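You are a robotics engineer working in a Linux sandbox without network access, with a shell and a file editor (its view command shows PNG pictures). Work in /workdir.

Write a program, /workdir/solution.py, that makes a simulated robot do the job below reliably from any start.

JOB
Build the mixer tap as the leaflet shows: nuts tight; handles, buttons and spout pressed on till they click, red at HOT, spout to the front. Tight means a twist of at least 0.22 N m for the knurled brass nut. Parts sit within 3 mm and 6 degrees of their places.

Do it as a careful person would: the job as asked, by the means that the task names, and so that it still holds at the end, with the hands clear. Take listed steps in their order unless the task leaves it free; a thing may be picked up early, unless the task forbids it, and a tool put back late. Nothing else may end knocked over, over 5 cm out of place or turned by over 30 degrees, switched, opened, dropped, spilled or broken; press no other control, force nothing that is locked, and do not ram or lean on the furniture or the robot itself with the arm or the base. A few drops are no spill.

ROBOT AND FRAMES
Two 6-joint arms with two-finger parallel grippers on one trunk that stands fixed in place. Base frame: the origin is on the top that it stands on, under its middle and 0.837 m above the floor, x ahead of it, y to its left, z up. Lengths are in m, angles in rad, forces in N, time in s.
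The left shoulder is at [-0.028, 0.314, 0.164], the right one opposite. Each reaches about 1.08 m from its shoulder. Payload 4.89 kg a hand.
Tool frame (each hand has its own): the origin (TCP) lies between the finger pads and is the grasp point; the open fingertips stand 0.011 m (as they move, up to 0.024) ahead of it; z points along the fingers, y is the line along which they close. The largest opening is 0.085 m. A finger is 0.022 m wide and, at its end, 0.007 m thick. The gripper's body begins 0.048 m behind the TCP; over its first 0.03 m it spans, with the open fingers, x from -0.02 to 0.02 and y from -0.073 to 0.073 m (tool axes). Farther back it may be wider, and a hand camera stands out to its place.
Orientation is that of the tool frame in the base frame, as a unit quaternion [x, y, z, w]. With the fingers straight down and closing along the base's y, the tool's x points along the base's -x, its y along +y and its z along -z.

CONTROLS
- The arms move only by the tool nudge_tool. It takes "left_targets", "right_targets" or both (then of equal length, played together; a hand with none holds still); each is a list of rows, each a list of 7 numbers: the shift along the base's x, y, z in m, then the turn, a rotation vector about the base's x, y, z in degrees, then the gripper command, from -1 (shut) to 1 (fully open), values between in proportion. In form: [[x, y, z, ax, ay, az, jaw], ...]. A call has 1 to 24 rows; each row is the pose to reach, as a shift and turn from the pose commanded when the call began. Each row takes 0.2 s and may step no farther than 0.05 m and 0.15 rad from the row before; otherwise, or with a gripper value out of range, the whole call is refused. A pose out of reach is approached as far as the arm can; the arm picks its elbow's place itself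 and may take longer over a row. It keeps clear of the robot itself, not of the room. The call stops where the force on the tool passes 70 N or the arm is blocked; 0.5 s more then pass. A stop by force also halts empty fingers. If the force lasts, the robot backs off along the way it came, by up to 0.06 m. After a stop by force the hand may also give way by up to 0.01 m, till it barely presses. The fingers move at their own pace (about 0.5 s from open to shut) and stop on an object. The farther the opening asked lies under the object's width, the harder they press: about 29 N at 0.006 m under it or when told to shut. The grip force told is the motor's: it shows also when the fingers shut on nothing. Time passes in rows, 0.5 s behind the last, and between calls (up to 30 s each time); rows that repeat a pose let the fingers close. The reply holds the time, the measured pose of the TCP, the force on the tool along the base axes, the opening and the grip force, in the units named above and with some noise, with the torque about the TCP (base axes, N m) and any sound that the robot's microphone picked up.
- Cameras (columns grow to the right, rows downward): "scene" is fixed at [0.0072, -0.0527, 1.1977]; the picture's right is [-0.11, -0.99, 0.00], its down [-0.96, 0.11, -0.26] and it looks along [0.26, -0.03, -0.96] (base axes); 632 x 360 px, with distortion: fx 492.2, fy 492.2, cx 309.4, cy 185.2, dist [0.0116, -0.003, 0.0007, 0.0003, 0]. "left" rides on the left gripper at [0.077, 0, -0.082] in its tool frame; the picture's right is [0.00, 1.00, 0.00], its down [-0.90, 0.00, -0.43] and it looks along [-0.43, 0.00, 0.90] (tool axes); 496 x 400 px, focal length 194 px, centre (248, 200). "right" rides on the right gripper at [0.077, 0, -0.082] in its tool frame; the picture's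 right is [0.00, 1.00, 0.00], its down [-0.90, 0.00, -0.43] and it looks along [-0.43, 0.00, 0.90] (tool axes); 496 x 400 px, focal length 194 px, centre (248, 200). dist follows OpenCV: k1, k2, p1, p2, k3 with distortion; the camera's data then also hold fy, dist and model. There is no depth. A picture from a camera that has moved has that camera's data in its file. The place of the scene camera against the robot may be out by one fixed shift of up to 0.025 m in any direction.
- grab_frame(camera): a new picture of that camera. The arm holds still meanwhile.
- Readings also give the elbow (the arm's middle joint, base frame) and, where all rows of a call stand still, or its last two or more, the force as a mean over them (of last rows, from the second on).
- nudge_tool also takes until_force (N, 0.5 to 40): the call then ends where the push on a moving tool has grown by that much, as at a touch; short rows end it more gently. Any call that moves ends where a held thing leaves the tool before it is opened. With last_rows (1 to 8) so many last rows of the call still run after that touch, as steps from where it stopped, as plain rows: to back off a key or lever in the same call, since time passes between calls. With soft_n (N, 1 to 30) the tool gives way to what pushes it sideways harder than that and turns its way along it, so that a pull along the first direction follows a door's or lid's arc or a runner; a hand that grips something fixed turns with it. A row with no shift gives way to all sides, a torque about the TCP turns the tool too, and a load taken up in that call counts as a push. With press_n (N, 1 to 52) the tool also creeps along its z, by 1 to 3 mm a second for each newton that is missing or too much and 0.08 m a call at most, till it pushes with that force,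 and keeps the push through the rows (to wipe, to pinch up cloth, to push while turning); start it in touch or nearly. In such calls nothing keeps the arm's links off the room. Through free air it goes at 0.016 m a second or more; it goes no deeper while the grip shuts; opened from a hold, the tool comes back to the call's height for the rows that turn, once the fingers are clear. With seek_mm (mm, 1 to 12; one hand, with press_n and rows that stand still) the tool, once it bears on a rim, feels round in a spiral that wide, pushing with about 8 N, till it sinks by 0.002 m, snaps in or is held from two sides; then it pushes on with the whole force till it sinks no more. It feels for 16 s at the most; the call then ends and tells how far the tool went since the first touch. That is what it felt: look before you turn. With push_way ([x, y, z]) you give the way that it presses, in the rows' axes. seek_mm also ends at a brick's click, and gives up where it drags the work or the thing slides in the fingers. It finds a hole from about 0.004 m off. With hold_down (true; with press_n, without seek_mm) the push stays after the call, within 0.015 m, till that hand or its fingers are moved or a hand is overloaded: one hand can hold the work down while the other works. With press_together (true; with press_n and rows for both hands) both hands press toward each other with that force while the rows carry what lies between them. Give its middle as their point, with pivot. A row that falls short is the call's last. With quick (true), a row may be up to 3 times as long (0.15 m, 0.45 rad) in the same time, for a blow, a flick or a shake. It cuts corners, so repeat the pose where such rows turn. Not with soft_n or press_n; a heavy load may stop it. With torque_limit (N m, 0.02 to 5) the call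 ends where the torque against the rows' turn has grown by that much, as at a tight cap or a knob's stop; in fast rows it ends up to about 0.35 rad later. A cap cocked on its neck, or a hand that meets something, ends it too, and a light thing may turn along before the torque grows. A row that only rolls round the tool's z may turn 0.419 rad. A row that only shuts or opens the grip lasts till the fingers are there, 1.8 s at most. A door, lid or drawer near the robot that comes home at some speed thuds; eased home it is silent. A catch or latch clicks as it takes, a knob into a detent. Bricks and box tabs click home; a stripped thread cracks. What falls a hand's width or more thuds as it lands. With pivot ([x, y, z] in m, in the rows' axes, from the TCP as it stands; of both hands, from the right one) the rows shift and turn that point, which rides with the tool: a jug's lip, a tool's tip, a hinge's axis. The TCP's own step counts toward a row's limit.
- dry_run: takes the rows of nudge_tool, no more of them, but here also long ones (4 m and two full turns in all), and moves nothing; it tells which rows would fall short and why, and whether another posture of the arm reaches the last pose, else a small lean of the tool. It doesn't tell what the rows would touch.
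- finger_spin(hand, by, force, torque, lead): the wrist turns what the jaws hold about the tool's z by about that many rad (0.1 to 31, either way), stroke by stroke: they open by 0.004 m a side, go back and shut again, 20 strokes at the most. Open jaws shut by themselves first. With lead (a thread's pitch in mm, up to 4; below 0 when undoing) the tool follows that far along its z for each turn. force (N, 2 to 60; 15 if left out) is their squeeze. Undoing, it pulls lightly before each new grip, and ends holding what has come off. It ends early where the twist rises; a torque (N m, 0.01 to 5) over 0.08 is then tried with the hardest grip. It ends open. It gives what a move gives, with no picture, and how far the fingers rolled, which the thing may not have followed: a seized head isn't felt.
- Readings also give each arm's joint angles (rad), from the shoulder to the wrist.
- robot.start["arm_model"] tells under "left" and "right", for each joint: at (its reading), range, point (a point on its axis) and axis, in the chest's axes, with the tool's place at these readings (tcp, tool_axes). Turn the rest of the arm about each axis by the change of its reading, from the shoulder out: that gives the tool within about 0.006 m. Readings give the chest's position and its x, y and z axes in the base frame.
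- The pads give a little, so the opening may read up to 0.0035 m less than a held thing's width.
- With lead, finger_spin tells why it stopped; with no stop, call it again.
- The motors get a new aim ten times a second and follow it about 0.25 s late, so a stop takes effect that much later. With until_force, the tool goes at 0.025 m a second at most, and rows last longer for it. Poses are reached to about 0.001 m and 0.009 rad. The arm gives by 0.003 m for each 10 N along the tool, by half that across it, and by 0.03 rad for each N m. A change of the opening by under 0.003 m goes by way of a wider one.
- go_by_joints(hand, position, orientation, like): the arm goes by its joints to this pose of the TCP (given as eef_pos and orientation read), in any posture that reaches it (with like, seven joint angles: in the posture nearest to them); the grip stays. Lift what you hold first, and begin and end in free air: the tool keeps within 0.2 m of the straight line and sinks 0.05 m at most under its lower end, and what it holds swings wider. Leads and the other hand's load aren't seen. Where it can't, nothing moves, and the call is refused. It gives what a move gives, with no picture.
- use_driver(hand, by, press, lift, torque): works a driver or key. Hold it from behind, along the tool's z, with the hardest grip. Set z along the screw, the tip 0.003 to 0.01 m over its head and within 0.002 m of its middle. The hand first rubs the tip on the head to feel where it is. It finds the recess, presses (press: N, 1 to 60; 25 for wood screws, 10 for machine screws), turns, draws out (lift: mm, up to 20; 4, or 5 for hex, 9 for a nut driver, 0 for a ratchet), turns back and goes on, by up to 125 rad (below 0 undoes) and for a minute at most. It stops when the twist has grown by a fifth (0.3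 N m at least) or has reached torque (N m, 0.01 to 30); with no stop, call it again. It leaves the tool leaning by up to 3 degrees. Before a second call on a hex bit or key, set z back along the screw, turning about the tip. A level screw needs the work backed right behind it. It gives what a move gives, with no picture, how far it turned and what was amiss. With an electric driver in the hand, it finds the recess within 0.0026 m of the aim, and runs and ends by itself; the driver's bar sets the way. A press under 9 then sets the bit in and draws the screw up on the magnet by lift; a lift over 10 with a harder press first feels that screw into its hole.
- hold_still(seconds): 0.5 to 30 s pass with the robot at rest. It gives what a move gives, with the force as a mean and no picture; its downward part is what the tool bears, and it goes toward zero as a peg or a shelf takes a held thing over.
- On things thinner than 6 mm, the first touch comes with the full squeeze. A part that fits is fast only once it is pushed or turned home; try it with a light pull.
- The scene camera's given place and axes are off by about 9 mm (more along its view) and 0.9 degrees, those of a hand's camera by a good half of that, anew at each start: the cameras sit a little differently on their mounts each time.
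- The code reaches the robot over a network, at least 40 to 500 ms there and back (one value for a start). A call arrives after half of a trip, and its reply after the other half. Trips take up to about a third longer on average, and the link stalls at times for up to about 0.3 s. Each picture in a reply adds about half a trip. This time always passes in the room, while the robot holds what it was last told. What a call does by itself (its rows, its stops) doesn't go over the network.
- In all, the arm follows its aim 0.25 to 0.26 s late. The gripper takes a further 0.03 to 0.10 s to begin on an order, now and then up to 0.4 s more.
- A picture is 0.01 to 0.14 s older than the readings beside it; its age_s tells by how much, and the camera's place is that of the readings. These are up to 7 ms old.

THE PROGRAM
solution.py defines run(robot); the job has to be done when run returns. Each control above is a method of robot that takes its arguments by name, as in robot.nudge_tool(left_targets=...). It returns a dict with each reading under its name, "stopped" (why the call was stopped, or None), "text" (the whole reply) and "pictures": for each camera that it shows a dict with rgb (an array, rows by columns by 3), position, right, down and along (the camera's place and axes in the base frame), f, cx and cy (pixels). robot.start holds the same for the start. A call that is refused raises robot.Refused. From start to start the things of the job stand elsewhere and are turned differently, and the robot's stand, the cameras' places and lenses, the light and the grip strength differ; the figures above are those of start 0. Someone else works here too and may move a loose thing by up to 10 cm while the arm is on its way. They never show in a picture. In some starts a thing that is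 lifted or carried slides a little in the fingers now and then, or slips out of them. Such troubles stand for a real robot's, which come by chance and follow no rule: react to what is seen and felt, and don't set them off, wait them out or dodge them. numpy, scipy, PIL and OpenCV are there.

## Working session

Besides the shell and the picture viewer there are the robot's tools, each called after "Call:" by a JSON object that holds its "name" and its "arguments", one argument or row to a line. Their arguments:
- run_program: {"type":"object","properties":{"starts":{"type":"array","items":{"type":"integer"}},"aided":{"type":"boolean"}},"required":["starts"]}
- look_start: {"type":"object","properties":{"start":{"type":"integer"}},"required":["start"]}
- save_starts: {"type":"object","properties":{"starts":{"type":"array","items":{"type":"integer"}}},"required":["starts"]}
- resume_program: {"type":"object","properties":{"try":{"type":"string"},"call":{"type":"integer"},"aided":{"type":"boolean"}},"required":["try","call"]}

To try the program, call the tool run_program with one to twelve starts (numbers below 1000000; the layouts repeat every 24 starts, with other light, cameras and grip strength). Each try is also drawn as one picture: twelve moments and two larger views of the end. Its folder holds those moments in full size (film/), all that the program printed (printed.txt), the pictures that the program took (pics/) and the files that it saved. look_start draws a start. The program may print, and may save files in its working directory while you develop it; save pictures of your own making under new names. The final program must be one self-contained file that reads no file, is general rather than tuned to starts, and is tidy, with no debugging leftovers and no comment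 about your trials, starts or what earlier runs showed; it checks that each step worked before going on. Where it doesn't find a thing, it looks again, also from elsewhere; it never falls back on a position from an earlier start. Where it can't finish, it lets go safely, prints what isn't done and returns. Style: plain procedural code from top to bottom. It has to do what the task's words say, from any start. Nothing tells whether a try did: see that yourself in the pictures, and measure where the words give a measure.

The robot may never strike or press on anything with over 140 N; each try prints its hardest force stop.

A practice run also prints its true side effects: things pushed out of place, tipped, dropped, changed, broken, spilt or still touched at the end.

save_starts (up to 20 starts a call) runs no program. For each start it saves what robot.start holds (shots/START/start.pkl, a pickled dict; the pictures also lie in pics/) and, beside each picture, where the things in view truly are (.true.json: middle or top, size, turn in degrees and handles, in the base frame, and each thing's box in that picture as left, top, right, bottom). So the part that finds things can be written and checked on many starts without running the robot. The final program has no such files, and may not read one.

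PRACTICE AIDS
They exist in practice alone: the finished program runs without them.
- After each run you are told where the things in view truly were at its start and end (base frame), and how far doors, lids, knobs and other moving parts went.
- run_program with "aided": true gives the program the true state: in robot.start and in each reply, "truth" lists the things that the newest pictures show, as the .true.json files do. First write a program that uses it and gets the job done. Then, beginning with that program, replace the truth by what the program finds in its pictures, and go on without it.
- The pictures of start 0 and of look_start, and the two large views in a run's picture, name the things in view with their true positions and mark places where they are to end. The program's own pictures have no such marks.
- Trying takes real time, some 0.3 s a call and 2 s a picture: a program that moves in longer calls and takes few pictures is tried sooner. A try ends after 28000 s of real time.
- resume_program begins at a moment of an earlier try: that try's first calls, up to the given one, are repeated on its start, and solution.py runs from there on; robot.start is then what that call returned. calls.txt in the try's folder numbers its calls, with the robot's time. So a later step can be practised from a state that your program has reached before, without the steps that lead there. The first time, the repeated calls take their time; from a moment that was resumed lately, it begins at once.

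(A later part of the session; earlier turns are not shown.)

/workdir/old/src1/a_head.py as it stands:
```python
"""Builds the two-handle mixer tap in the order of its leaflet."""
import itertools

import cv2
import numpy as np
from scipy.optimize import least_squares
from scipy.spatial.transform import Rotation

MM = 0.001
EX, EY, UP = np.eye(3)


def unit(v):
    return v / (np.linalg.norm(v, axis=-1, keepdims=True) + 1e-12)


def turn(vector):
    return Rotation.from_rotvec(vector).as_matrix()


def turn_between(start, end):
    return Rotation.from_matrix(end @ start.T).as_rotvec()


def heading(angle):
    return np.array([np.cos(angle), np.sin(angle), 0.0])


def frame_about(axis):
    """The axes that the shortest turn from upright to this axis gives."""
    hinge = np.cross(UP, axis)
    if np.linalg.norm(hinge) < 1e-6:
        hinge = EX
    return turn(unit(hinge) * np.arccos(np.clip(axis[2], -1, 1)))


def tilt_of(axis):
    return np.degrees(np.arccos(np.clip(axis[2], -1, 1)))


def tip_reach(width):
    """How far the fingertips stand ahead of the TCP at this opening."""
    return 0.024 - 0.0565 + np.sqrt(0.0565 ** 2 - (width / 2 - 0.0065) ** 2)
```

View /workdir/v/a.png

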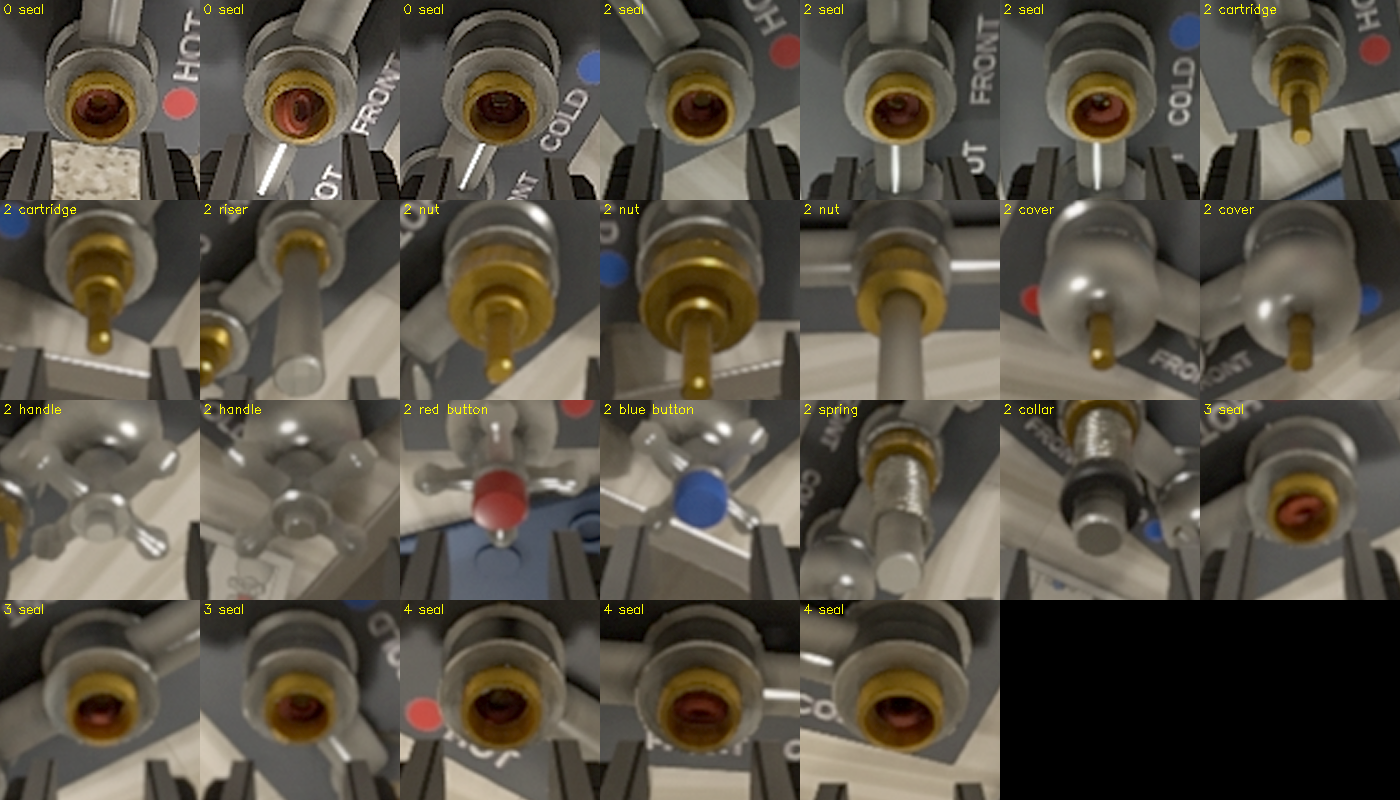

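```bash
cd /workdir && ls && wc -l src/*.py && cat build.sh && cat src/a_head.py src/b_robot.py src/c_kit.py
```

```text
__pycache__
build.sh
cache
calib.py
dev.py
dev0.py
devtail.py
e1.py
e2.py
e3.py
e4.py
e5.py
e6.py
e7.py
e8.py
e9.py
explib.py
fake.py
flow.py
geo.py
kin.py
layouts.pkl
layouts.py
lg.sh
mk.sh
old
par.sh
pics
prep.py
quick.py
rate.py
rect.py
rest.py
runs
sheet.py
shots
solution.py
src
start0
state.py
sub.py
t1.py
t10.py
t11.py
t12.py
t13.py
t14.py
t15.py
t16.py
t17.py
t18.py
t19.py
t2.py
t20.py
t21.py
t22.py
t23.py
t24.py
t25.py
t26.py
t27.py
t28.py
t29.py
t3.py
t30.py
t31.py
t32.py
t33.py
t34.py
t4.py
t5.py
t6.py
t7.py
t8.py
t9.py
t_cal.py
tl.sh
truthlist.py
tt.sh
v
x1.py
x2.py
x3.py
   86 src/a_head.py
  141 src/b_robot.py
   83 src/c_kit.py
   70 src/d_room.py
  180 src/e_move.py
  125 src/f_cam.py
  100 src/g_fit.py
  256 src/h_find.py
   87 src/i_look.py
  150 src/j_grip.py
  228 src/k_steps.py
   43 src/z_run.py
 1549 total
#!/bin/bash
# ./build.sh [dev]
cat src/[a-z]_*.py > solution.py
if [ "$1" = dev ]; then cat devtail.py >> solution.py; fi
python3 -m py_compile solution.py && wc -l solution.py
"""Builds the two-handle mixer tap in the order of its leaflet."""
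import itertools
from types import SimpleNamespace

import cv2
import numpy as np
from scipy.ndimage import maximum_filter
from scipy.optimize import least_squares
from scipy.spatial.distance import cdist
from scipy.spatial.transform import Rotation

MM = 0.001
DEG = np.pi / 180
EX, EY, UP = np.eye(3)
HANDS = ("left", "right")
now = SimpleNamespace()  # what the program knows of the robot and of the things round it


class Trouble(Exception):
    """A step did not work; it may be tried again."""


def length(v):
    return np.linalg.norm(v, axis=-1)


def unit(v):
    return v / (length(v)[..., None] + 1e-12)


def dot(a, b):
    return (a * b).sum(-1)


def wrap(angle, period=2 * np.pi):
    return (angle + period / 2) % period - period / 2


def turn(vector):
    return Rotation.from_rotvec(vector).as_matrix()


def turn_between(start, end):
    return Rotation.from_matrix(end @ start.T).as_rotvec()


def heading(angle):
    return np.stack([np.cos(angle), np.sin(angle), 0.0 * angle], -1)


def bearing(v):
    return np.arctan2(v[..., 1], v[..., 0])


def level(v):
    return v * [1, 1, 0]


def frame_about(axis):
    """Axes with this z and a level y."""
    hinge = np.cross(UP, axis)
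    hinge = unit(hinge) if length(hinge) > 1e-6 else EY
    return np.column_stack([np.cross(hinge, axis), hinge, axis])


def tilt_of(axes):
    return np.arccos(np.clip(axes[2, 2], -1, 1))


def pointing(yaw, lean=0.0):
    """Tool axes: fingers down, leaning toward the yaw; the camera is on the far side from it."""
    ahead, lean = heading(np.asarray(yaw, float)), np.asarray(lean, float)[..., None]
    x, z = -ahead * np.cos(lean) - UP * np.sin(lean), ahead * np.sin(lean) - UP * np.cos(lean)
    return np.stack([x, np.cross(z, x), z], -1)


def ring(radius, height, count=48):
    return radius * heading(np.arange(count) * 2 * np.pi / count) + height * UP


def spread(corners, step):
    """Points on the line through the corners, at most a step apart."""
    corners = np.asarray(corners, float)
    legs = [np.linspace(a, b, int(np.ceil(length(b - a) / step)), endpoint=False) for a, b in zip(corners, corners[1:])]
    return np.vstack(legs + [corners[-1:]])


# ---------------------------------------------------------------- the robot's build

SIDE = {"left": -1, "right": 1}
UPPER_ARM, FOREARM, WRIST_OUT, WRIST_ACROSS, HAND_LENGTH = 0.425, 0.392, 0.1, 0.134, 0.242
JOINT_LOW, JOINT_HIGH = np.array([[-2.94, -1.6, 0.35, -1.1, 0.35, -3.0], [2.94, 1.9, 2.8, 4.7, 2.8, 3.0]])
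FULL_OPENING = 0.085
PAD_HALF_WIDTH = 0.011


def other(hand):
    return HANDS[hand == "left"]


def arm_base(hand):
    return np.array([0.06, -0.42 * SIDE[hand], 0.164])


def arm_chain(hand, joints):
    """The places of an arm's joints, from its foot to the TCP, and the tool's axes."""
    side, (swing, shoulder, elbow, wrist, bend, roll) = SIDE[hand], np.moveaxis(joints, -1, 0)[..., None]
    ahead = heading(side * swing[..., 0])
    across = side * np.cross(UP, ahead)
    slope = shoulder + elbow - wrist
    out, below = np.cos(slope) * ahead - np.sin(slope) * UP, -np.sin(slope) * ahead - np.cos(slope) * UP
    z = np.sin(bend) * below + np.cos(bend) * across
    x = -np.cos(roll) * out - side * np.sin(roll) * np.cross(z, out)
    links = [arm_base(hand) + 0 * ahead, 0.138 * across, UPPER_ARM * (np.sin(shoulder) * ahead + np.cos(shoulder) * UP),
             -0.131 * across, FOREARM * (np.sin(shoulder + elbow) * ahead + np.cos(shoulder + elbow) * UP),
             0.127 * across, WRIST_OUT * out, HAND_LENGTH * z]
    return np.cumsum(np.stack(links, -2), -2), np.stack([x, np.cross(z, x), z], -1)


def tool_pose(hand, joints):
    chain, tool = arm_chain(hand, joints)
    return chain[..., -1, :], tool


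def joints_for(hand, tcp, tool):
    """Joint angles, elbow up, for these tool poses; not a number where the arm can't take the pose."""
    side, z = SIDE[hand], tool[..., 2]
    wrist = tcp - HAND_LENGTH * z - arm_base(hand)
    with np.errstate(invalid="ignore"):
        swing = wrap(bearing(wrist) - side * np.arcsin(WRIST_ACROSS / length(level(wrist))))
        ahead = heading(swing)
        across = side * np.cross(UP, ahead)
        below = unit(z - dot(z, across)[..., None] * across)
        out = side * np.cross(below, across)
        reach = wrist - WRIST_OUT * out
        far, high = dot(reach, ahead), reach[..., 2]
        elbow = np.arccos((far ** 2 + high ** 2 - UPPER_ARM ** 2 - FOREARM ** 2) / (2 * UPPER_ARM * FOREARM))
    shoulder = np.arctan2(far, high) - np.arctan2(FOREARM * np.sin(elbow), UPPER_ARM + FOREARM * np.cos(elbow))
    slope = np.arctan2(-out[..., 2], dot(out, ahead))
    roll = np.arctan2(-side * dot(tool[..., 0], np.cross(z, out)), -dot(tool[..., 0], out))
    joints = np.stack([side * swing, shoulder, elbow, wrap(shoulder + elbow - slope - 1.8) + 1.8,
                       np.arctan2(dot(z, below), dot(z, across)), roll + 0 * swing], -1)
    return np.where(((joints > JOINT_LOW) & (joints < JOINT_HIGH)).all(-1, keepdims=True), joints, np.nan)


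def tip_reach(width):
    """How far the fingertips stand ahead of the TCP at this opening."""
    return 0.024 - 0.0565 + np.sqrt(0.0565 ** 2 - (width / 2 - 0.0065) ** 2)


def hand_boxes(width):
    """Low and high corners, in the tool frame, of boxes round the hand's +y half: six of the gripper, three behind."""
    half, tip = width / 2 / MM, tip_reach(width) / MM
    boxes = np.array([(-11, 11, half, half + 7, tip - 38, tip), (-10, 10, half + 7, half + 13, tip - 42, tip - 6),
                      (-14, 14, half, half + 22, tip - 52, tip - 39), (-18, 18, half * 0.8, half + 33, tip - 66, tip - 46),
                      (-19, 19, half * 0.4, min(half + 45, 73), -95, tip - 66), (-20, 20, 0, 30, -100, -49),
                      (-58, -32, 0, 18, -122, -79), (60, 102, 0, 17, -117, -80), (36, 70, 0, 8, -122, -99)]) * MM
    return boxes[:, 0::2], boxes[:, 1::2]


def hand_corners(width):
    low, high = hand_boxes(width)
    corners = np.concatenate([low + (high - low) * pick for pick in itertools.product((0, 0.5, 1), (0, 1), (0, 1))])
    return np.concatenate([corners, corners * [1, -1, 1]])


# Balls along the arm: the link of the chain, how far along it, the radius.
ARM_BALLS = np.array([(link, along, radius) for link, first, last, count, radius in
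                      [(0, 0, 1.15, 4, 0.064), (1, 0.12, 1, 9, 0.058), (2, -0.15, 1, 3, 0.06), (3, 0.12, 1, 9, 0.046),
                       (4, -0.1, 1.1, 4, 0.046), (5, -0.2, 1.1, 4, 0.046), (6, -0.05, 0.52, 6, 0.042)]
                      for along in np.linspace(first, last, count)])
INNER_ARM, WRIST = ARM_BALLS[:, 0] < 2, ARM_BALLS[:, 0] > 3


def arm_balls(chain):
    link = ARM_BALLS[:, 0].astype(int)
    return chain[..., link, :] + ARM_BALLS[:, 1:2] * (chain[..., link + 1, :] - chain[..., link, :])


def with_radius(points, radius):
    return np.concatenate([points, np.broadcast_to(radius, points.shape[:-1])[..., None]], -1)


def trunk_balls():
    """The arms' feet and the camera's pole between them, as rows of x, y, z and radius."""
    feet = [(*arm_base(hand)[:2], z, r) for hand in HANDS for z, r in ((0, 0.088), (0.035, 0.086), (0.07, 0.08), (0.115, 0.078))]
    pole = [(0.02, 0, z, 0.072) for z in (0.01, 0.05, 0.09)] + [(-0.025, 0, z, 0.02) for z in np.arange(0.15, 0.7, 0.025)]
    return np.array(feet + pole)


def gap_to_boxes(points, low, high):
    """Distances from points (..., 3) to boxes; below zero inside."""
    beyond = np.maximum(low - points[..., None, :], points[..., None, :] - high)
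    return length(np.maximum(beyond, 0)) + np.minimum(beyond.max(-1), 0)


def hand_gap(tcp, tool, width, balls):
    """For each tool pose, the least distance from the hand's boxes to the balls (x, y, z, radius)."""
    local = np.einsum("nmi,nij->nmj", balls[..., :3] - tcp[:, None], tool)
    local[..., 1] = abs(local[..., 1])
    pose, ball = np.nonzero(length(local - [0.02, 0, -0.055]) - balls[..., 3] < 0.135)
    low, high = hand_boxes(width)
    gaps = np.full(len(tcp), 0.03)
    radii = np.broadcast_to(balls[..., 3], local.shape[:2])[pose, ball]
    np.minimum.at(gaps, pose, gap_to_boxes(local[pose, ball], low, high).min(-1, initial=1) - radii)
    return gaps


def ball_gap(centres, radii, balls):
    """For each set of centres (n, m, 3), the least distance from its balls to the other balls."""
    if not len(balls):
        return np.ones(len(centres))
    gaps = (cdist(centres.reshape(-1, 3), balls[:, :3]) - balls[:, 3]).min(1)
    return (gaps.reshape(centres.shape[:2]) - radii).min(1)


def robot_gap(hand, joints, width, other_joints):
    """For each posture, the room to spare between the arm and itself, the trunk and the other arm."""
    chain, tool = arm_chain(hand, joints)
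    balls, radii = arm_balls(chain), ARM_BALLS[:, 2]
    other_chain, other_tool = arm_chain(other(hand), other_joints)
    other_hand = other_chain[-1] + hand_corners(FULL_OPENING)[::2] @ other_tool.T
    fixed = np.vstack([trunk_balls(), with_radius(arm_balls(other_chain), radii + 0.016), with_radius(other_hand, 0.03)])
    folded = length(balls[:, WRIST, None] - balls[:, None, INNER_ARM]) - radii[WRIST, None] - radii[INNER_ARM] - 0.02
    outer = ARM_BALLS[:, 0] > 1
    return np.min([ball_gap(balls[:, outer], radii[outer], fixed), folded.min((1, 2)), hand_gap(chain[:, -1], tool, width, fixed),
                   hand_gap(chain[:, -1], tool, width, with_radius(balls, radii + 0.016)[:, ~WRIST])], 0)


# ---------------------------------------------------------------- the kit

def shape(pieces=(), loops=(), rods=(), slab=None, studs=(), bore=-1):
    """A shape from measures in mm, its foot at the origin.

    pieces: convex round bodies as (radius, height) from below; loops: further edges that show; rods: (end, end, radius);
    slab: half length, half width and height of a flat base; studs: (x, y, radius, top) of what stands on it;
    bore: the radius of a hole right through it.
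    """
    balls = [with_radius(ring(r, z, int(r + 3)), 0.0) for piece in pieces for r, z in spread(piece, 8)]
    balls += [with_radius(spread([a, b], r), r) for a, b, r in rods]
    balls += [with_radius(ring(r, z, int(r + 3)) + [x, y, 0], 0.0) for x, y, r, top in studs for z in np.arange(top, 12, -8)]
    if slab:
        rim = np.array([(1, 1, 1), (-1, 1, 1), (-1, -1, 1), (1, -1, 1), (1, 1, 1)]) * slab
        loops, balls = [spread(rim, 10)[:-1], *loops], balls + [with_radius(spread(rim, 6), 0.0)]
    balls = np.vstack(balls) * MM
    low, high = (balls[:, :3] - balls[:, 3:]).min(0), (balls[:, :3] + balls[:, 3:]).max(0)
    return SimpleNamespace(pieces=[np.array(piece) * MM for piece in pieces], loops=[loop * MM for loop in loops],
                           rods=[(np.array(a) * MM, np.array(b) * MM, r * MM) for a, b, r in rods], slab=slab and np.array(slab) * MM,
                           bore=bore * MM, balls=balls, middle=(low + high) / 2, height=high[2],
                           size=(length(balls[:, :3] - (low + high) / 2) + balls[:, 3]).max())


FOOT = [[(9, 0), (9, 8)], [(12.5, 8), (12.5, 10.5)]]
SWAN_NECK = [(0, 0, 30)] + [(52 - 52 * np.cos(a), 0, 63 + 52 * np.sin(a)) for a in np.linspace(0, np.pi, 9)] + [(104, 0, 44)]
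CROSS = [EX, EY, -EX, -EY]
BUTTON = shape([[(8.8, 0), (8.8, 8.5), (7.8, 10)]])
SHAPES = {
    "seal": shape([[(8.6, 0), (9, 0.6), (9, 5.4), (8.6, 6)]], [ring(3.8, 6)]),
    "riser": shape(FOOT + [[(7.5, 10.5), (7.5, 102)]], [ring(7.5, 102)]),
    "cartridge": shape(FOOT + [[(8.9, 10.5), (8.9, 26), (8.3, 26.6)], [(3.9, 26.6), (3.9, 52), (3.2, 52.6)]]),
    "nut": shape([[(18, 0), (18, 14.3), (17.3, 15)]], [ring(17.7, 14.7), ring(10, 15), ring(13, 0)]),
    "cover": shape([[(22, 0), (22, 17), (21, 23), (18, 28), (13, 32.5), (8, 34)]], [ring(4.7, 34)]),
    "handle": shape([[(9, 0), (9, 22), (8, 23)], [(3.5, 23), (3.5, 29)]],
                    rods=[(way * a + 17 * UP, way * 22.5 + 17 * UP, r) for way in CROSS for a, r in ((10, 3.7), (22.45, 5.8))]),
    "red button": BUTTON,
    "blue button": BUTTON,
    "spring": shape([[(12, 0), (12, 60)]], [ring(9, 60)]),
    "collar": shape([[(14, 0), (14, 10)]], [ring(14, 10), ring(8.5, 10), ring(8.5, 0)], bore=8.5),
    "spout": shape([[(12, 0), (12, 24)]], rods=[(a, b, 8) for a, b in zip(SWAN_NECK, SWAN_NECK[1:])]),
    "socket": shape([[(25, 14), (25, 16.5), (22, 20)], [(22, 20), (22, 43.6)], [(13, 45.5), (13, 56)]],
                    [ring(22, 43.6), ring(13, 56), ring(10.3, 56)]),
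    "plate": shape(slab=(120, 55, 12), loops=[ring(8.5, 12) + [x, -38, 0] for x in (-90, 90)],
                   rods=[((18 * k, 0, 28), (58 * k, 0, 28), 12) for k in (-1, 1)]),
    "tray": shape(slab=(128.5, 149, 10), studs=[(-97.5, 119 - 60 * k, r, top) for k in range(5) for r, top in ((6, 19), (3, 25))]
                  + [(97.5, y, 13, 16) for y in (123, 73, 24)] + [(32.5, y, 15, 13) for y in (114, 38)]
                  + [(-32.5, y, 10, 13) for y in (118, 56, -7, -64)] + [(-32.5, -123, 7, 35), (97.5, -28, 7, 30), (97.5, -132, 8, 44)]),
}
SOCKET_SPACING, RED_DOT, BLUE_DOT = 0.076, np.array([-0.09, -0.038, 0]), np.array([0.09, -0.038, 0])


def thing(kind, origin, axes=np.eye(3)):
    return SimpleNamespace(kind=kind, shape=SHAPES[kind], origin=np.asarray(origin, float), axes=axes)


def shifted(part, shift, spin=np.eye(3), pivot=np.zeros(3)):
    return thing(part.kind, pivot + shift + spin @ (part.origin - pivot), spin @ part.axes)


def without(parts, part):
    return [each for each in parts if each is not part]


def middle_of(part):
    return part.origin + part.axes @ part.shape.middle


def balls_of(parts):
    return np.vstack([np.zeros((0, 4))] + [with_radius(p.origin + p.shape.balls[:, :3] @ p.axes.T, p.shape.balls[:, 3]) for p in parts])


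def inside(form, points, skin):
    """Which points, in a shape's own frame, lie deeper than the skin in it."""
    radii, found = np.hypot(points[..., 0], points[..., 1]), np.zeros(points.shape[:-1], bool)
    for piece in form.pieces:
        found |= radii < np.interp(points[..., 2], piece[:, 1], piece[:, 0], left=0, right=0) - skin
    found &= radii > form.bore + skin
    for a, b, radius in form.rods:
        along = np.clip((points - a) @ (b - a) / dot(b - a, b - a), 0, 1)
        found |= length(points - a - along[..., None] * (b - a)) < radius - skin
    return found
```

```bash
cd /workdir && cat src/d_room.py src/e_move.py
```

```text
# ---------------------------------------------------------------- room to move

# Space that the arms keep out of, as low and high corners: wall, wall cupboards, the sink's side and its tap, the counter's end.
KEEP_OUT = np.array([[(0.68, -2, -1), (2, 2, 2)], [(0.36, -2, 0.64), (2, 2, 2)], [(0, 0.6, -1), (2, 2, 2)],
                     [(0.48, 0.2, -1), (2, 0.5, 0.4)], [(-0.15, -2, -1), (2, -0.77, 0.26)], [(-0.15, -2, -1), (0.06, -0.6, 0.14)]])
LEAFLET_LEAN, LEAFLET_LENGTH, LEAFLET_WIDTH = 36 * DEG, 0.328, 0.42
TRAVEL_FLOOR, TRAVEL_GAP = 0.062, 0.018


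def things():
    return [now.tray] * bool(now.tray) + now.tap + now.loose


def leaflet_block(foot, width):
    return foot, turn(EY * LEAFLET_LEAN), np.array([-0.004, -width / 2, 0]), np.array([0.2, width / 2, LEAFLET_LENGTH])


def room_gap(points):
    """Distances from points to the room's fittings and the leaflet."""
    foot, axes, low, high = now.leaflet
    return np.minimum(gap_to_boxes(points, KEEP_OUT[:, 0], KEEP_OUT[:, 1]).min(-1),
                      gap_to_boxes((points - foot) @ axes, low[None], high[None])[..., 0])


def ground_gap(points, parts):
    """Distances from points to the counter and the slabs on it. Height is well known, so it counts threefold."""
    stretch = np.array([1, 1, 3])
    gaps = [3 * points[..., 2]]
    for part in parts:
        if part.shape.slab is not None:
            high = part.shape.slab[None] * stretch
            gaps.append(gap_to_boxes((points - part.origin) @ part.axes * stretch, -high, high)[..., 0])
    return np.min(gaps, 0)


def carried(tcp, tool, points):
    return tcp[:, None] + np.einsum("nij,mj->nmi", tool, points)


def balls_near(parts, places, reach):
    balls = balls_of(parts)
    return balls[((balls[:, :3] > places.min(0) - reach) & (balls[:, :3] < places.max(0) + reach)).all(1)]


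def scene_gap(hand, joints, width, parts):
    """For each posture, how near the hand and the arm come to these things and the room."""
    chain, tool = arm_chain(hand, joints)
    tcp, outer = chain[:, -1], ARM_BALLS[:, 0] > 0
    corners, arm, radii = carried(tcp, tool, hand_corners(width)), arm_balls(chain)[:, outer], ARM_BALLS[outer, 2]
    return np.min([hand_gap(tcp, tool, width, balls_near(parts, tcp, 0.17)), ground_gap(corners, parts).min(1),
                   room_gap(corners[:, ::2]).min(1), (np.minimum(room_gap(arm), arm[..., 2] - 0.015) - radii).min(1),
                   ball_gap(arm[:, -14:], radii[-14:] + 0.005, balls_of(parts)[::9])], 0)


def travel_gap(hand, joints):
    """As scene_gap for the hand with its load, kept over the height of the small parts; -1 where it meets the robot."""
    width = max(now.jaw[hand], width_of(hand))
    tcp, tool = tool_pose(hand, joints)
    gaps, lowest = scene_gap(hand, joints, width, things()), carried(tcp, tool, hand_corners(width))[..., 2].min(1)
    if now.load:
        balls = balls_of([now.load])
        balls = balls[::1 + len(balls) // 45]
        load = carried(tcp, tool, balls[:, :3])
        gaps = np.min([gaps, ball_gap(load, balls[:, 3], balls_near(things(), tcp, 0.17)), (room_gap(load) - balls[:, 3]).min(1),
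                       ball_gap(load, balls[:, 3], trunk_balls())], 0)
        lowest = np.minimum(lowest, load[..., 2].min(1))
    free = robot_gap(hand, joints, width, joints_of(other(hand))) > -0.004
    return np.where(free, np.minimum(gaps, lowest - now.floor), -1)


# ---------------------------------------------------------------- moving

PARKED = {"left": joints_for("left", np.array([0.27, 0.33, 0.28]), pointing(-90 * DEG)),
          "right": np.array([-2.9, 0.1, 1.5, 1.6, np.pi / 2, 0])}


def call(name, **arguments):
    reply = getattr(now.robot, name)(**arguments)
    if "left_eef_pos" in reply:
        now.reading = reply
    return reply


def pose_of(hand):
    return np.array(now.reading[hand + "_eef_pos"]), Rotation.from_quat(now.reading[hand + "_orientation"]).as_matrix()


def joints_of(hand):
    return np.delete(now.reading[hand + "_joint angles"], 2)


def width_of(hand):
    return float(np.clip(now.reading[hand + "_grip_width"], 0, FULL_OPENING))


def held_part(hand):
    tcp, tool = pose_of(hand)
    return shifted(now.load, tcp, tool)


def rows_for(hand, path):
    start, axes = now.aim[hand]
    jaw = now.jaw[hand] / FULL_OPENING * 2 - 1
    return {hand + "_targets": [np.concatenate([tcp - start, turn_between(axes, tool) / DEG, [jaw]]).tolist() for tcp, tool in path]}


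def force_on(hand):
    return np.array(now.reading[hand + "_wrist_force"])


def toward(start, end, share):
    return start[0] + (end[0] - start[0]) * share, turn(turn_between(start[1], end[1]) * share) @ start[1]


def aim_after(hand, path, arrived, options):
    """The pose that the robot now aims at. It isn't told, so in free air the reckoning is drawn toward the readings."""
    if arrived and "press_n" not in options:
        return toward(path[-1], pose_of(hand), 0.35 * (length(force_on(hand)) < 2.5 and "torque_limit" not in options))
    if "press_n" in options:
        return level(path[-1][0]) + pose_of(hand)[0] * UP, path[-1][1]
    if "until_force" in options:
        way = path[-1][0] - now.aim[hand][0]
        return toward(now.aim[hand], path[-1], dot(pose_of(hand)[0] - now.aim[hand][0], way) / (dot(way, way) + 1e-12))
    return pose_of(hand)


def play(hand, path, **options):
    """Takes the tool through these poses. Tells whether it came to the last one."""
    while path:
        near = list(itertools.takewhile(lambda pose: length(turn_between(now.aim[hand][1], pose[1])) < 1.9, path[:24]))
        reply = call("nudge_tool", **rows_for(hand, near), **options)
        tcp, tool = pose_of(hand)
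        arrived = not reply["stopped"] and length(tcp - near[-1][0]) < 0.006 and length(turn_between(tool, near[-1][1])) < 0.06
        now.aim[hand] = aim_after(hand, near, arrived, options)
        now.clicked |= any(word in str(reply.get("heard")) for word in ("snap", "click"))
        if now.load and width_of(hand) < now.held_width * 0.5:
            raise Trouble("it slipped out of the fingers")
        if not arrived:
            return False
        path = path[len(near):]
    return True


def straight(hand, tcp, tool=None, step=0.04, **options):
    start = now.aim[hand]
    end = tcp, start[1] if tool is None else tool
    count = max(1, int(np.ceil(max(length(tcp - start[0]) / step, length(turn_between(start[1], end[1])) / 0.12))))
    return play(hand, [toward(start, end, k / count) for k in range(1, count + 1)], **options)


def stay(hand, rows=1, **options):
    return play(hand, [now.aim[hand]] * rows, **options)


def set_jaw(hand, width):
    now.jaw[hand] = min(width, FULL_OPENING)
    stay(hand, 2)


def between(hand, stops, step, turn_step):
    """Postures from stop to stop, evenly by the joints, with the tool going no more than a step each time."""
    postures = [stops[0]]
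    for start, end in zip(stops, stops[1:]):
        tcp, tool = tool_pose(hand, np.linspace(start, end, 9))
        turns = Rotation.from_matrix(tool[1:] @ tool[:-1].transpose(0, 2, 1)).magnitude()
        count = int(np.ceil(8 * max(length(np.diff(tcp, axis=0)).max() / step, turns.max() / turn_step) - 0.02))
        postures += list(np.linspace(start, end, count + 1)[1:])
    return np.array(postures)


def lowest_clear(hand, tcp, tool):
    """The lowest place, at or over this one, from which the hand can travel; else the one with the most room."""
    places = tcp + np.arange(0, 0.24, 0.008)[:, None] * UP
    postures = joints_for(hand, places, np.broadcast_to(tool, (len(places), 3, 3)))
    postures = postures[np.cumsum(np.isnan(postures[:, 0])) == 0]
    return places[np.minimum(travel_gap(hand, postures), TRAVEL_GAP).argmax()] if len(postures) else tcp


def route(hand, start, goal):
    """Postures to pass on a clear way from the start to the goal, as low as may be."""
    def raised(joints, height):
        tcp, tool = tool_pose(hand, joints)
        higher = joints_for(hand, tcp + max(0, height - tcp[2]) * UP, tool)
        return joints if np.isnan(higher[0]) else higher

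    needed = min(TRAVEL_GAP, *travel_gap(hand, np.array([start, goal]))) - 0.003
    lowest, chance = min(tool_pose(hand, joints)[0][2] for joints in (start, goal)), np.random.default_rng(0)
    for attempt in range(120):
        height, aside = lowest + 0.025 * attempt, 0
        if attempt > 9:
            height, aside = chance.uniform(lowest, 0.34), chance.normal(0, [0.2, 0.15, 0.2, 0.2, 0.1, 0.6])
        ends = [raised(joints, height) for joints in (start, goal)]
        middle = raised(np.clip((ends[0] + ends[1]) / 2 + aside, JOINT_LOW + 0.01, JOINT_HIGH - 0.01), height)
        stops = [start, ends[0], middle, ends[1], goal]
        if all(travel_gap(hand, between(hand, stops, step, step * 9)).min() >= needed for step in (0.05, 0.013)):
            return stops
    raise Trouble(f"there is no clear way for the {hand} arm")


def lift_clear(hand):
    tcp, tool = now.aim[hand]
    top = lowest_clear(hand, tcp, tool)
    if top[2] > tcp[2]:
        straight(hand, top, step=0.025)


def travel(hand, goal):
    lift_clear(hand)
    start = joints_for(hand, *now.aim[hand])
    stops = route(hand, joints_of(hand) if np.isnan(start[0]) else start, goal)
    if not play(hand, list(zip(*tool_pose(hand, between(hand, stops, 0.044, 0.12)[1:])))):
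        raise Trouble(f"the {hand} arm was held up on its way")


def go(hand, tcp, tool):
    """Takes the hand to this pose, or as near over it as it can travel."""
    if now.busy != hand:
        park(other(hand))
        now.busy = hand
    top = lowest_clear(hand, tcp, tool)
    goal = joints_for(hand, top, tool)
    if np.isnan(goal[0]):
        raise Trouble(f"the {hand} arm does not reach that far")
    travel(hand, goal)


def home_in(hand, tcp, tool):
    """Aims at a pose close by again and again, till the hand rests in it as nearly as the arm's play allows."""
    for _ in range(4):
        play(hand, [(tcp, tool)] * 2)
        if length(pose_of(hand)[0] - tcp) < 0.0005:
            return


def come_down(hand, tcp, tool):
    """Lowers the hand to this pose, feeling for things in the way."""
    for above in (0.012, 0.004, 0):
        if not straight(hand, tcp + above * UP, tool, step=0.004, until_force=5):
            raise Trouble("something is in the way of the hand")
    home_in(hand, tcp, tool)


def park(hand):
    goal = PARKED[hand].copy()
    if hand == "right":
        goal[5] = np.clip(joints_of(hand)[5], -2.5, 2.5)
    if abs(joints_of(hand) - goal).max() > 0.1:
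        travel(hand, goal)
```

```bash
cd /workdir && cat src/f_cam.py src/g_fit.py
```

```text
# ---------------------------------------------------------------- pictures

CAMERA_PLACE, CAMERA_AXES = np.array([0.077, 0, -0.082]), turn(EY * -25.5 * DEG) @ turn(UP * np.pi / 2)
# The edges that show on a finger, in mm from the middle of its pad's tip.
FINGER_EDGES = [[(-11, 0.1, -12), (-11, 0.1, -34)], [(11, 1.55, -8), (11, 1.55, -32)], [(8, 0.8, 0.35), (8, 5, 0.35)]]


def make_view(hand, picture, tcp, tool, width, robot_balls):
    """A hand camera's picture with its colour planes, their slopes and the hand's pose."""
    logs = cv2.GaussianBlur(np.log(picture["rgb"].astype(np.float32) + 10), (0, 0), 0.6)
    red, green, blue = cv2.split(logs)
    planes = cv2.merge([(red + green + blue) / 3, 1.5 * (red - green), 1.5 * (green - blue)])
    place, axes = tcp + tool @ CAMERA_PLACE, tool @ CAMERA_AXES
    return SimpleNamespace(planes=planes, du=cv2.Sobel(planes, -1, 1, 0, scale=1 / 8), dv=cv2.Sobel(planes, -1, 0, 1, scale=1 / 8),
                           f=picture["f"], centre=np.array([picture["cx"], picture["cy"]]) - 0.5, given=(place, axes),
                           place=place, axes=axes, tcp=tcp, tool=tool, width=width, robot=robot_balls, hand=hand,
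                           held=[], cells=None, edges=None)


def correct_view(view, mount):
    place, axes = view.given
    view.place, view.axes = place + axes @ mount[:3] * MM, axes @ turn(mount[3:] * DEG)
    return view


def project(view, points):
    local = (points - view.place) @ view.axes
    return view.centre + view.f * local[..., :2] / np.maximum(local[..., 2:], 0.01)


def rays(view, pixels):
    flat = (pixels - view.centre) / view.f
    return np.concatenate([flat, np.ones_like(flat[..., :1])], -1) @ view.axes.T


def sample(image, pixels):
    grid = pixels.reshape(-1, pixels.shape[-2], 2).astype(np.float32)
    values = cv2.remap(image, grid, None, cv2.INTER_LINEAR, borderMode=cv2.BORDER_REPLICATE)
    return values.reshape(pixels.shape[:-1] + image.shape[2:])


def in_sight(view, points, margin=MM):
    """Which points lie in the picture and are not hidden by the robot."""
    pixels = project(view, points)
    clear = ((pixels > 2) & (pixels < np.array(view.planes.shape[1::-1]) - 3)).all(-1)
    eye, way = (view.place - view.tcp) @ view.tool, (points - view.place) @ view.tool + 1e-9
    low, high = (corners[:6] for corners in hand_boxes(view.width))
    for mirror in ([1, 1, 1], [1, -1, 1]):
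        a, b = (((corners * mirror - eye) / way[..., None, :]) for corners in (low - margin, high + margin))
        enter, leave = np.minimum(a, b).max(-1), np.maximum(a, b).min(-1)
        clear &= ~((enter < leave) & (enter < 1) & (leave > 0)).any(-1)
    centres, radii = view.robot[:, :3] - view.place, view.robot[:, 3]
    passing = unit(points - view.place) @ centres.T
    hit = (dot(centres, centres) - passing ** 2 < radii ** 2) & (passing > 0) & (passing < length(points - view.place)[..., None])
    return clear & ~hit.any(-1)


def keypoints(view):
    grey = view.planes[..., 0]
    grey = np.clip(128 + 170 * (grey - cv2.GaussianBlur(grey, (0, 0), 12)), 0, 255).astype(np.uint8)
    points, marks = cv2.SIFT_create(2000, contrastThreshold=0.02, enable_precise_upscale=True).detectAndCompute(grey, None)
    pixels = np.array([p.pt for p in points])
    keep = in_sight(view, view.place + rays(view, pixels), 0.006)
    flat = np.column_stack([(pixels - view.centre) / view.f, np.ones(len(pixels))])
    return flat[keep], np.sqrt(marks / marks.sum(1, keepdims=True))[keep]


def finger_edges(views, mount):
    """Points on the edges of the open fingers as the first view has them, the pixels where they show, and the edges' normals."""
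    view, width = correct_view(views[0], mount), np.mean([view.width for view in views])
    lines = [(spread(line, 2) * MM + [0, width / 2, tip_reach(width)]) * [1, side, 1] for line in FINGER_EDGES for side in (1, -1)]
    lines = [view.tcp + line @ view.tool.T for line in lines]
    normals = np.vstack([unit(np.gradient(project(view, line), axis=0))[:, ::-1] * [1, -1] for line in lines])
    points, offsets = np.vstack(lines), np.arange(-3, 3.1, 0.25)
    grey = np.exp(np.median([view.planes[..., 0] for view in views], 0))
    across = project(view, points)[:, None] + normals[:, None] * offsets[:, None]
    weights = (sample(grey, across + normals[:, None] / 2) - sample(grey, across - normals[:, None] / 2)) ** 4 + 1e-9
    return points, project(view, points) + normals * (weights @ offsets / weights.sum(1))[:, None], normals


def calibrate(views):
    """How a hand camera really sits (mm, degrees), by the room and the open fingers; and the points matched."""
    found = [keypoints(view) for view in views]
    pairs = [(i, j, found[i][0][a.queryIdx], found[j][0][a.trainIdx])
             for i, j in itertools.combinations(range(len(views)), 2)
             for a, b in cv2.BFMatcher().knnMatch(found[i][1], found[j][1], k=2) if a.distance < 0.8 * b.distance]
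    first, second, flat_a, flat_b = (np.array(column) for column in zip(*pairs))
    places, axes = (np.array([view.given[k] for view in views]) for k in (0, 1))

    def meet(mount):
        """How far (px) the two rays of each match miss each other, where they meet, how far off, and px per m of depth."""
        eyes, looks = places + axes @ mount[:3] * MM, axes @ turn(mount[3:] * DEG)
        a, b = np.einsum("nij,nj->ni", looks[first], flat_a), np.einsum("nij,nj->ni", looks[second], flat_b)
        base, normal = eyes[second] - eyes[first], np.cross(a, b)
        s, t = (dot(np.cross(base, way), normal) / dot(normal, normal) for way in (b, a))
        points, scale = (eyes[first] + a * s[:, None] + eyes[second] + b * t[:, None]) / 2, views[0].f / np.hypot(s, t)
        return dot(base, unit(normal)) * scale, points, np.minimum(s, t), length(normal) * scale

    def misfit(mount, good, on_top):
        gaps, points, _, parallax = meet(mount)
        return np.concatenate([gaps[good], 0.7 * (points[:, 2] * parallax)[on_top], mount[:3] * 0.02, mount[3:] * 0.1,
                               2 * dot(project(correct_view(views[0], mount), on_fingers) - shown, normals)])

    mount, on_fingers, shown, normals = np.zeros(6), np.zeros((0, 3)), np.zeros((0, 2)), np.zeros((0, 2))
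    for gate, soft in ((15, 4), (4, 1), (1.5, 0.3), (1.5, 0.5), (1, 0.3)):
        gaps, points, depth, parallax = meet(mount)
        good = (abs(gaps) < gate) & (depth > 0.07) & (depth < 0.7) & (points[:, 2] > -0.03)
        on_top = good & (points[:, 0] < 0.13) & (abs(points[:, 2]) < 0.004) & (gate < 2)
        mount = least_squares(misfit, mount, loss="cauchy", f_scale=soft, args=(good, on_top)).x
        if gate < 2:
            on_fingers, shown, normals = finger_edges(views, mount)
    gaps, points, depth, parallax = meet(mount)
    return mount, points[good & (abs(gaps) < 0.5) & (parallax > 120)]


def take_view(hand):
    call("hold_still", seconds=0.5)
    picture = call("grab_frame", camera=hand)["pictures"][hand]
    arms = [with_radius(arm_balls(arm_chain(side, joints_of(side))[0]), ARM_BALLS[:, 2] - 0.004) for side in (hand, other(hand))]
    robot_balls = np.vstack([arms[0][~WRIST], arms[1], trunk_balls()[:11] - [0, 0, 0, 0.016]])
    view = correct_view(make_view(hand, picture, *pose_of(hand), width_of(hand), robot_balls), now.mount[hand])
    view.held = [held_part(hand)] if now.load else []
    return view


# ---------------------------------------------------------------- fitting outlines to pictures

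def hidden_by(part, points, eye):
    """Which points the part hides from the eye."""
    way, size = unit(eye - points), part.shape.size
    passing = dot(middle_of(part) - points, way)
    near = (length(points + way * passing[:, None] - middle_of(part)) < size) & (passing > -size)
    hidden = np.zeros(len(points), bool)
    if near.any() and part.kind != "tray":
        steps = np.maximum(passing[near, None] + np.arange(-size, size, 0.001 + size / 40), 0.0015)
        march = points[near, None] + way[near, None] * steps[..., None]
        hidden[near] = inside(part.shape, (march - part.origin) @ part.axes, 0.6 * MM).any(1)
    return hidden


def edge_lines(view, part):
    """The lines in space along which a part may show an edge in this view."""
    lines = []
    for piece in part.shape.pieces:
        points = part.origin + (piece[:, None, :1] * ring(1, 0) + piece[:, None, 1:] * UP).reshape(-1, 3) @ part.axes.T
        hull = cv2.convexHull(project(view, points).astype(np.float32), returnPoints=False)[:, 0]
        lines.append(points[[*hull, hull[0]]])
    lines += [part.origin + np.vstack([loop, loop[:1]]) @ part.axes.T for loop in part.shape.loops]
    for a, b, radius in part.shape.rods:
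        a, b = part.origin + part.axes @ a, part.origin + part.axes @ b
        sight = unit((a + b) / 2 - view.place)
        if length(b - a) < MM:
            lines.append(a + ring(radius, 0, 24)[[*range(24), 0]] @ frame_about(sight).T)
        else:
            lines += [np.array([a, b]) + side * radius * unit(np.cross(sight, b - a)) for side in (1, -1)]
    return lines


def outline(view, parts, others=(), rough=False):
    """Points on the edges that the parts show in this view, with the edges' normals in the picture; if rough, also some hidden ones."""
    points, steps = [], []
    for line in (line for part in parts for line in edge_lines(view, part)):
        way = np.concatenate([[0], np.cumsum(length(np.diff(project(view, line), axis=0)))])
        at = np.linspace(0, way[-1], int(np.clip(way[-1] / 2.5, min(len(line), 8), 90)) + 1)
        even = np.column_stack([np.interp(at, way, column) for column in line.T])
        points.append((even[1:] + even[:-1]) / 2)
        steps.append(np.diff(even, axis=0))
    points, steps = np.vstack(points), np.vstack(steps)
    keep = np.ones(len(points), bool) if rough else in_sight(view, points)
    for part in [] if rough and parts[0].shape.rods else [*parts, *others]:
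        keep[keep] = ~hidden_by(part, points[keep], view.place)
    along = unit(project(view, points + steps / 2) - project(view, points - steps / 2))
    return points[keep], along[keep, ::-1] * [1, -1]


def edge_evidence(views, parts, others, pivot, reach):
    """How clearly an edge shows at each offset (px) from each outline point, and how a shift or turn moves the point."""
    offsets = np.arange(-reach, reach + 0.1, 0.5)
    others = [part for part in others if length(middle_of(part) - pivot) < parts[0].shape.size + part.shape.size + 0.06]
    profiles, slopes = [np.zeros((0, len(offsets)))], [np.zeros((0, 6))]
    for view in views:
        points, normals = outline(view, parts, [*others, *view.held])
        if len(points):
            pixels = project(view, points)
            across = pixels[:, None] + normals[:, None] * offsets[:, None]
            du, dv, nu, nv = sample(view.du, across), sample(view.dv, across), normals[:, :1, None], normals[:, 1:, None]
            profiles.append(np.maximum(length(du * nu + dv * nv) - 1.5 * length(dv * nu - du * nv), 0))
            shift = np.column_stack([dot(project(view, points + way * 1e-4) - pixels, normals) * 1e4 for way in np.eye(3)])
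            slopes.append(np.column_stack([shift, np.cross(points - pivot, shift)]))
    return offsets, np.vstack(profiles), np.vstack(slopes)


def slide(views, parts, ways, reach, others=()):
    """The parts, shifted along the ways by up to the reach to where their outlines lie best on edges."""
    pivot = middle_of(parts[0])
    scale = views[0].f / min(length(view.place - pivot) for view in views)
    steps = np.linspace(-reach, reach, 2 * int(np.clip(reach * scale * 1.3, 2, 14 if len(ways) < 3 else 6)) + 1)
    shifts = np.array(list(itertools.product(steps, repeat=len(ways)))) @ np.array(ways)
    offsets, profiles, slopes = edge_evidence(views, parts, others, pivot, np.ceil(1.7 * reach * scale) + 2)
    if len(profiles) < 12:
        return parts
    index = np.clip(np.rint((shifts @ slopes[:, :3].T - offsets[0]) * 2).astype(int), 0, len(offsets) - 1)
    scores = (profiles / (profiles + 0.05))[np.arange(len(profiles)), index].mean(1)
    return [shifted(part, shifts[scores.argmax()]) for part in parts]


def fit(views, parts, ways, hinges=(), others=(), blurs=(1.5, 1.0, 0.7), about=None):
    """The parts, moved as one along the ways and about the hinges till their outlines lie on edges, and how well they do."""
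    freedoms = np.array([[*way * MM, 0, 0, 0] for way in ways] + [[0, 0, 0, *hinge * 0.03] for hinge in hinges])
    for blur in blurs:
        pivot = middle_of(parts[0]) if about is None else about
        offsets, profiles, slopes = edge_evidence(views, parts, others, pivot, np.ceil(3 * blur) + 1)
        if len(profiles) < 12:
            return parts, 0.0
        slopes, amount = slopes @ freedoms.T, np.zeros(len(freedoms))
        weights = (profiles / (profiles.max(1, keepdims=True) + 0.03)) ** 2
        for _ in range(12):
            pull = weights * np.exp(-0.5 * ((offsets - (slopes @ amount)[:, None]) / blur) ** 2)
            amount = np.linalg.solve(slopes.T @ (slopes * pull.sum(1)[:, None]) + 0.02 * np.eye(len(amount)), slopes.T @ (pull @ offsets))
        twist = amount @ freedoms
        parts = [shifted(part, twist[:3], turn(twist[3:]), pivot) for part in parts]
    clarity = (profiles * (abs(offsets - (slopes @ amount)[:, None]) <= 0.75)).max(1)
    return parts, (clarity / (clarity + 0.05)).mean()
```

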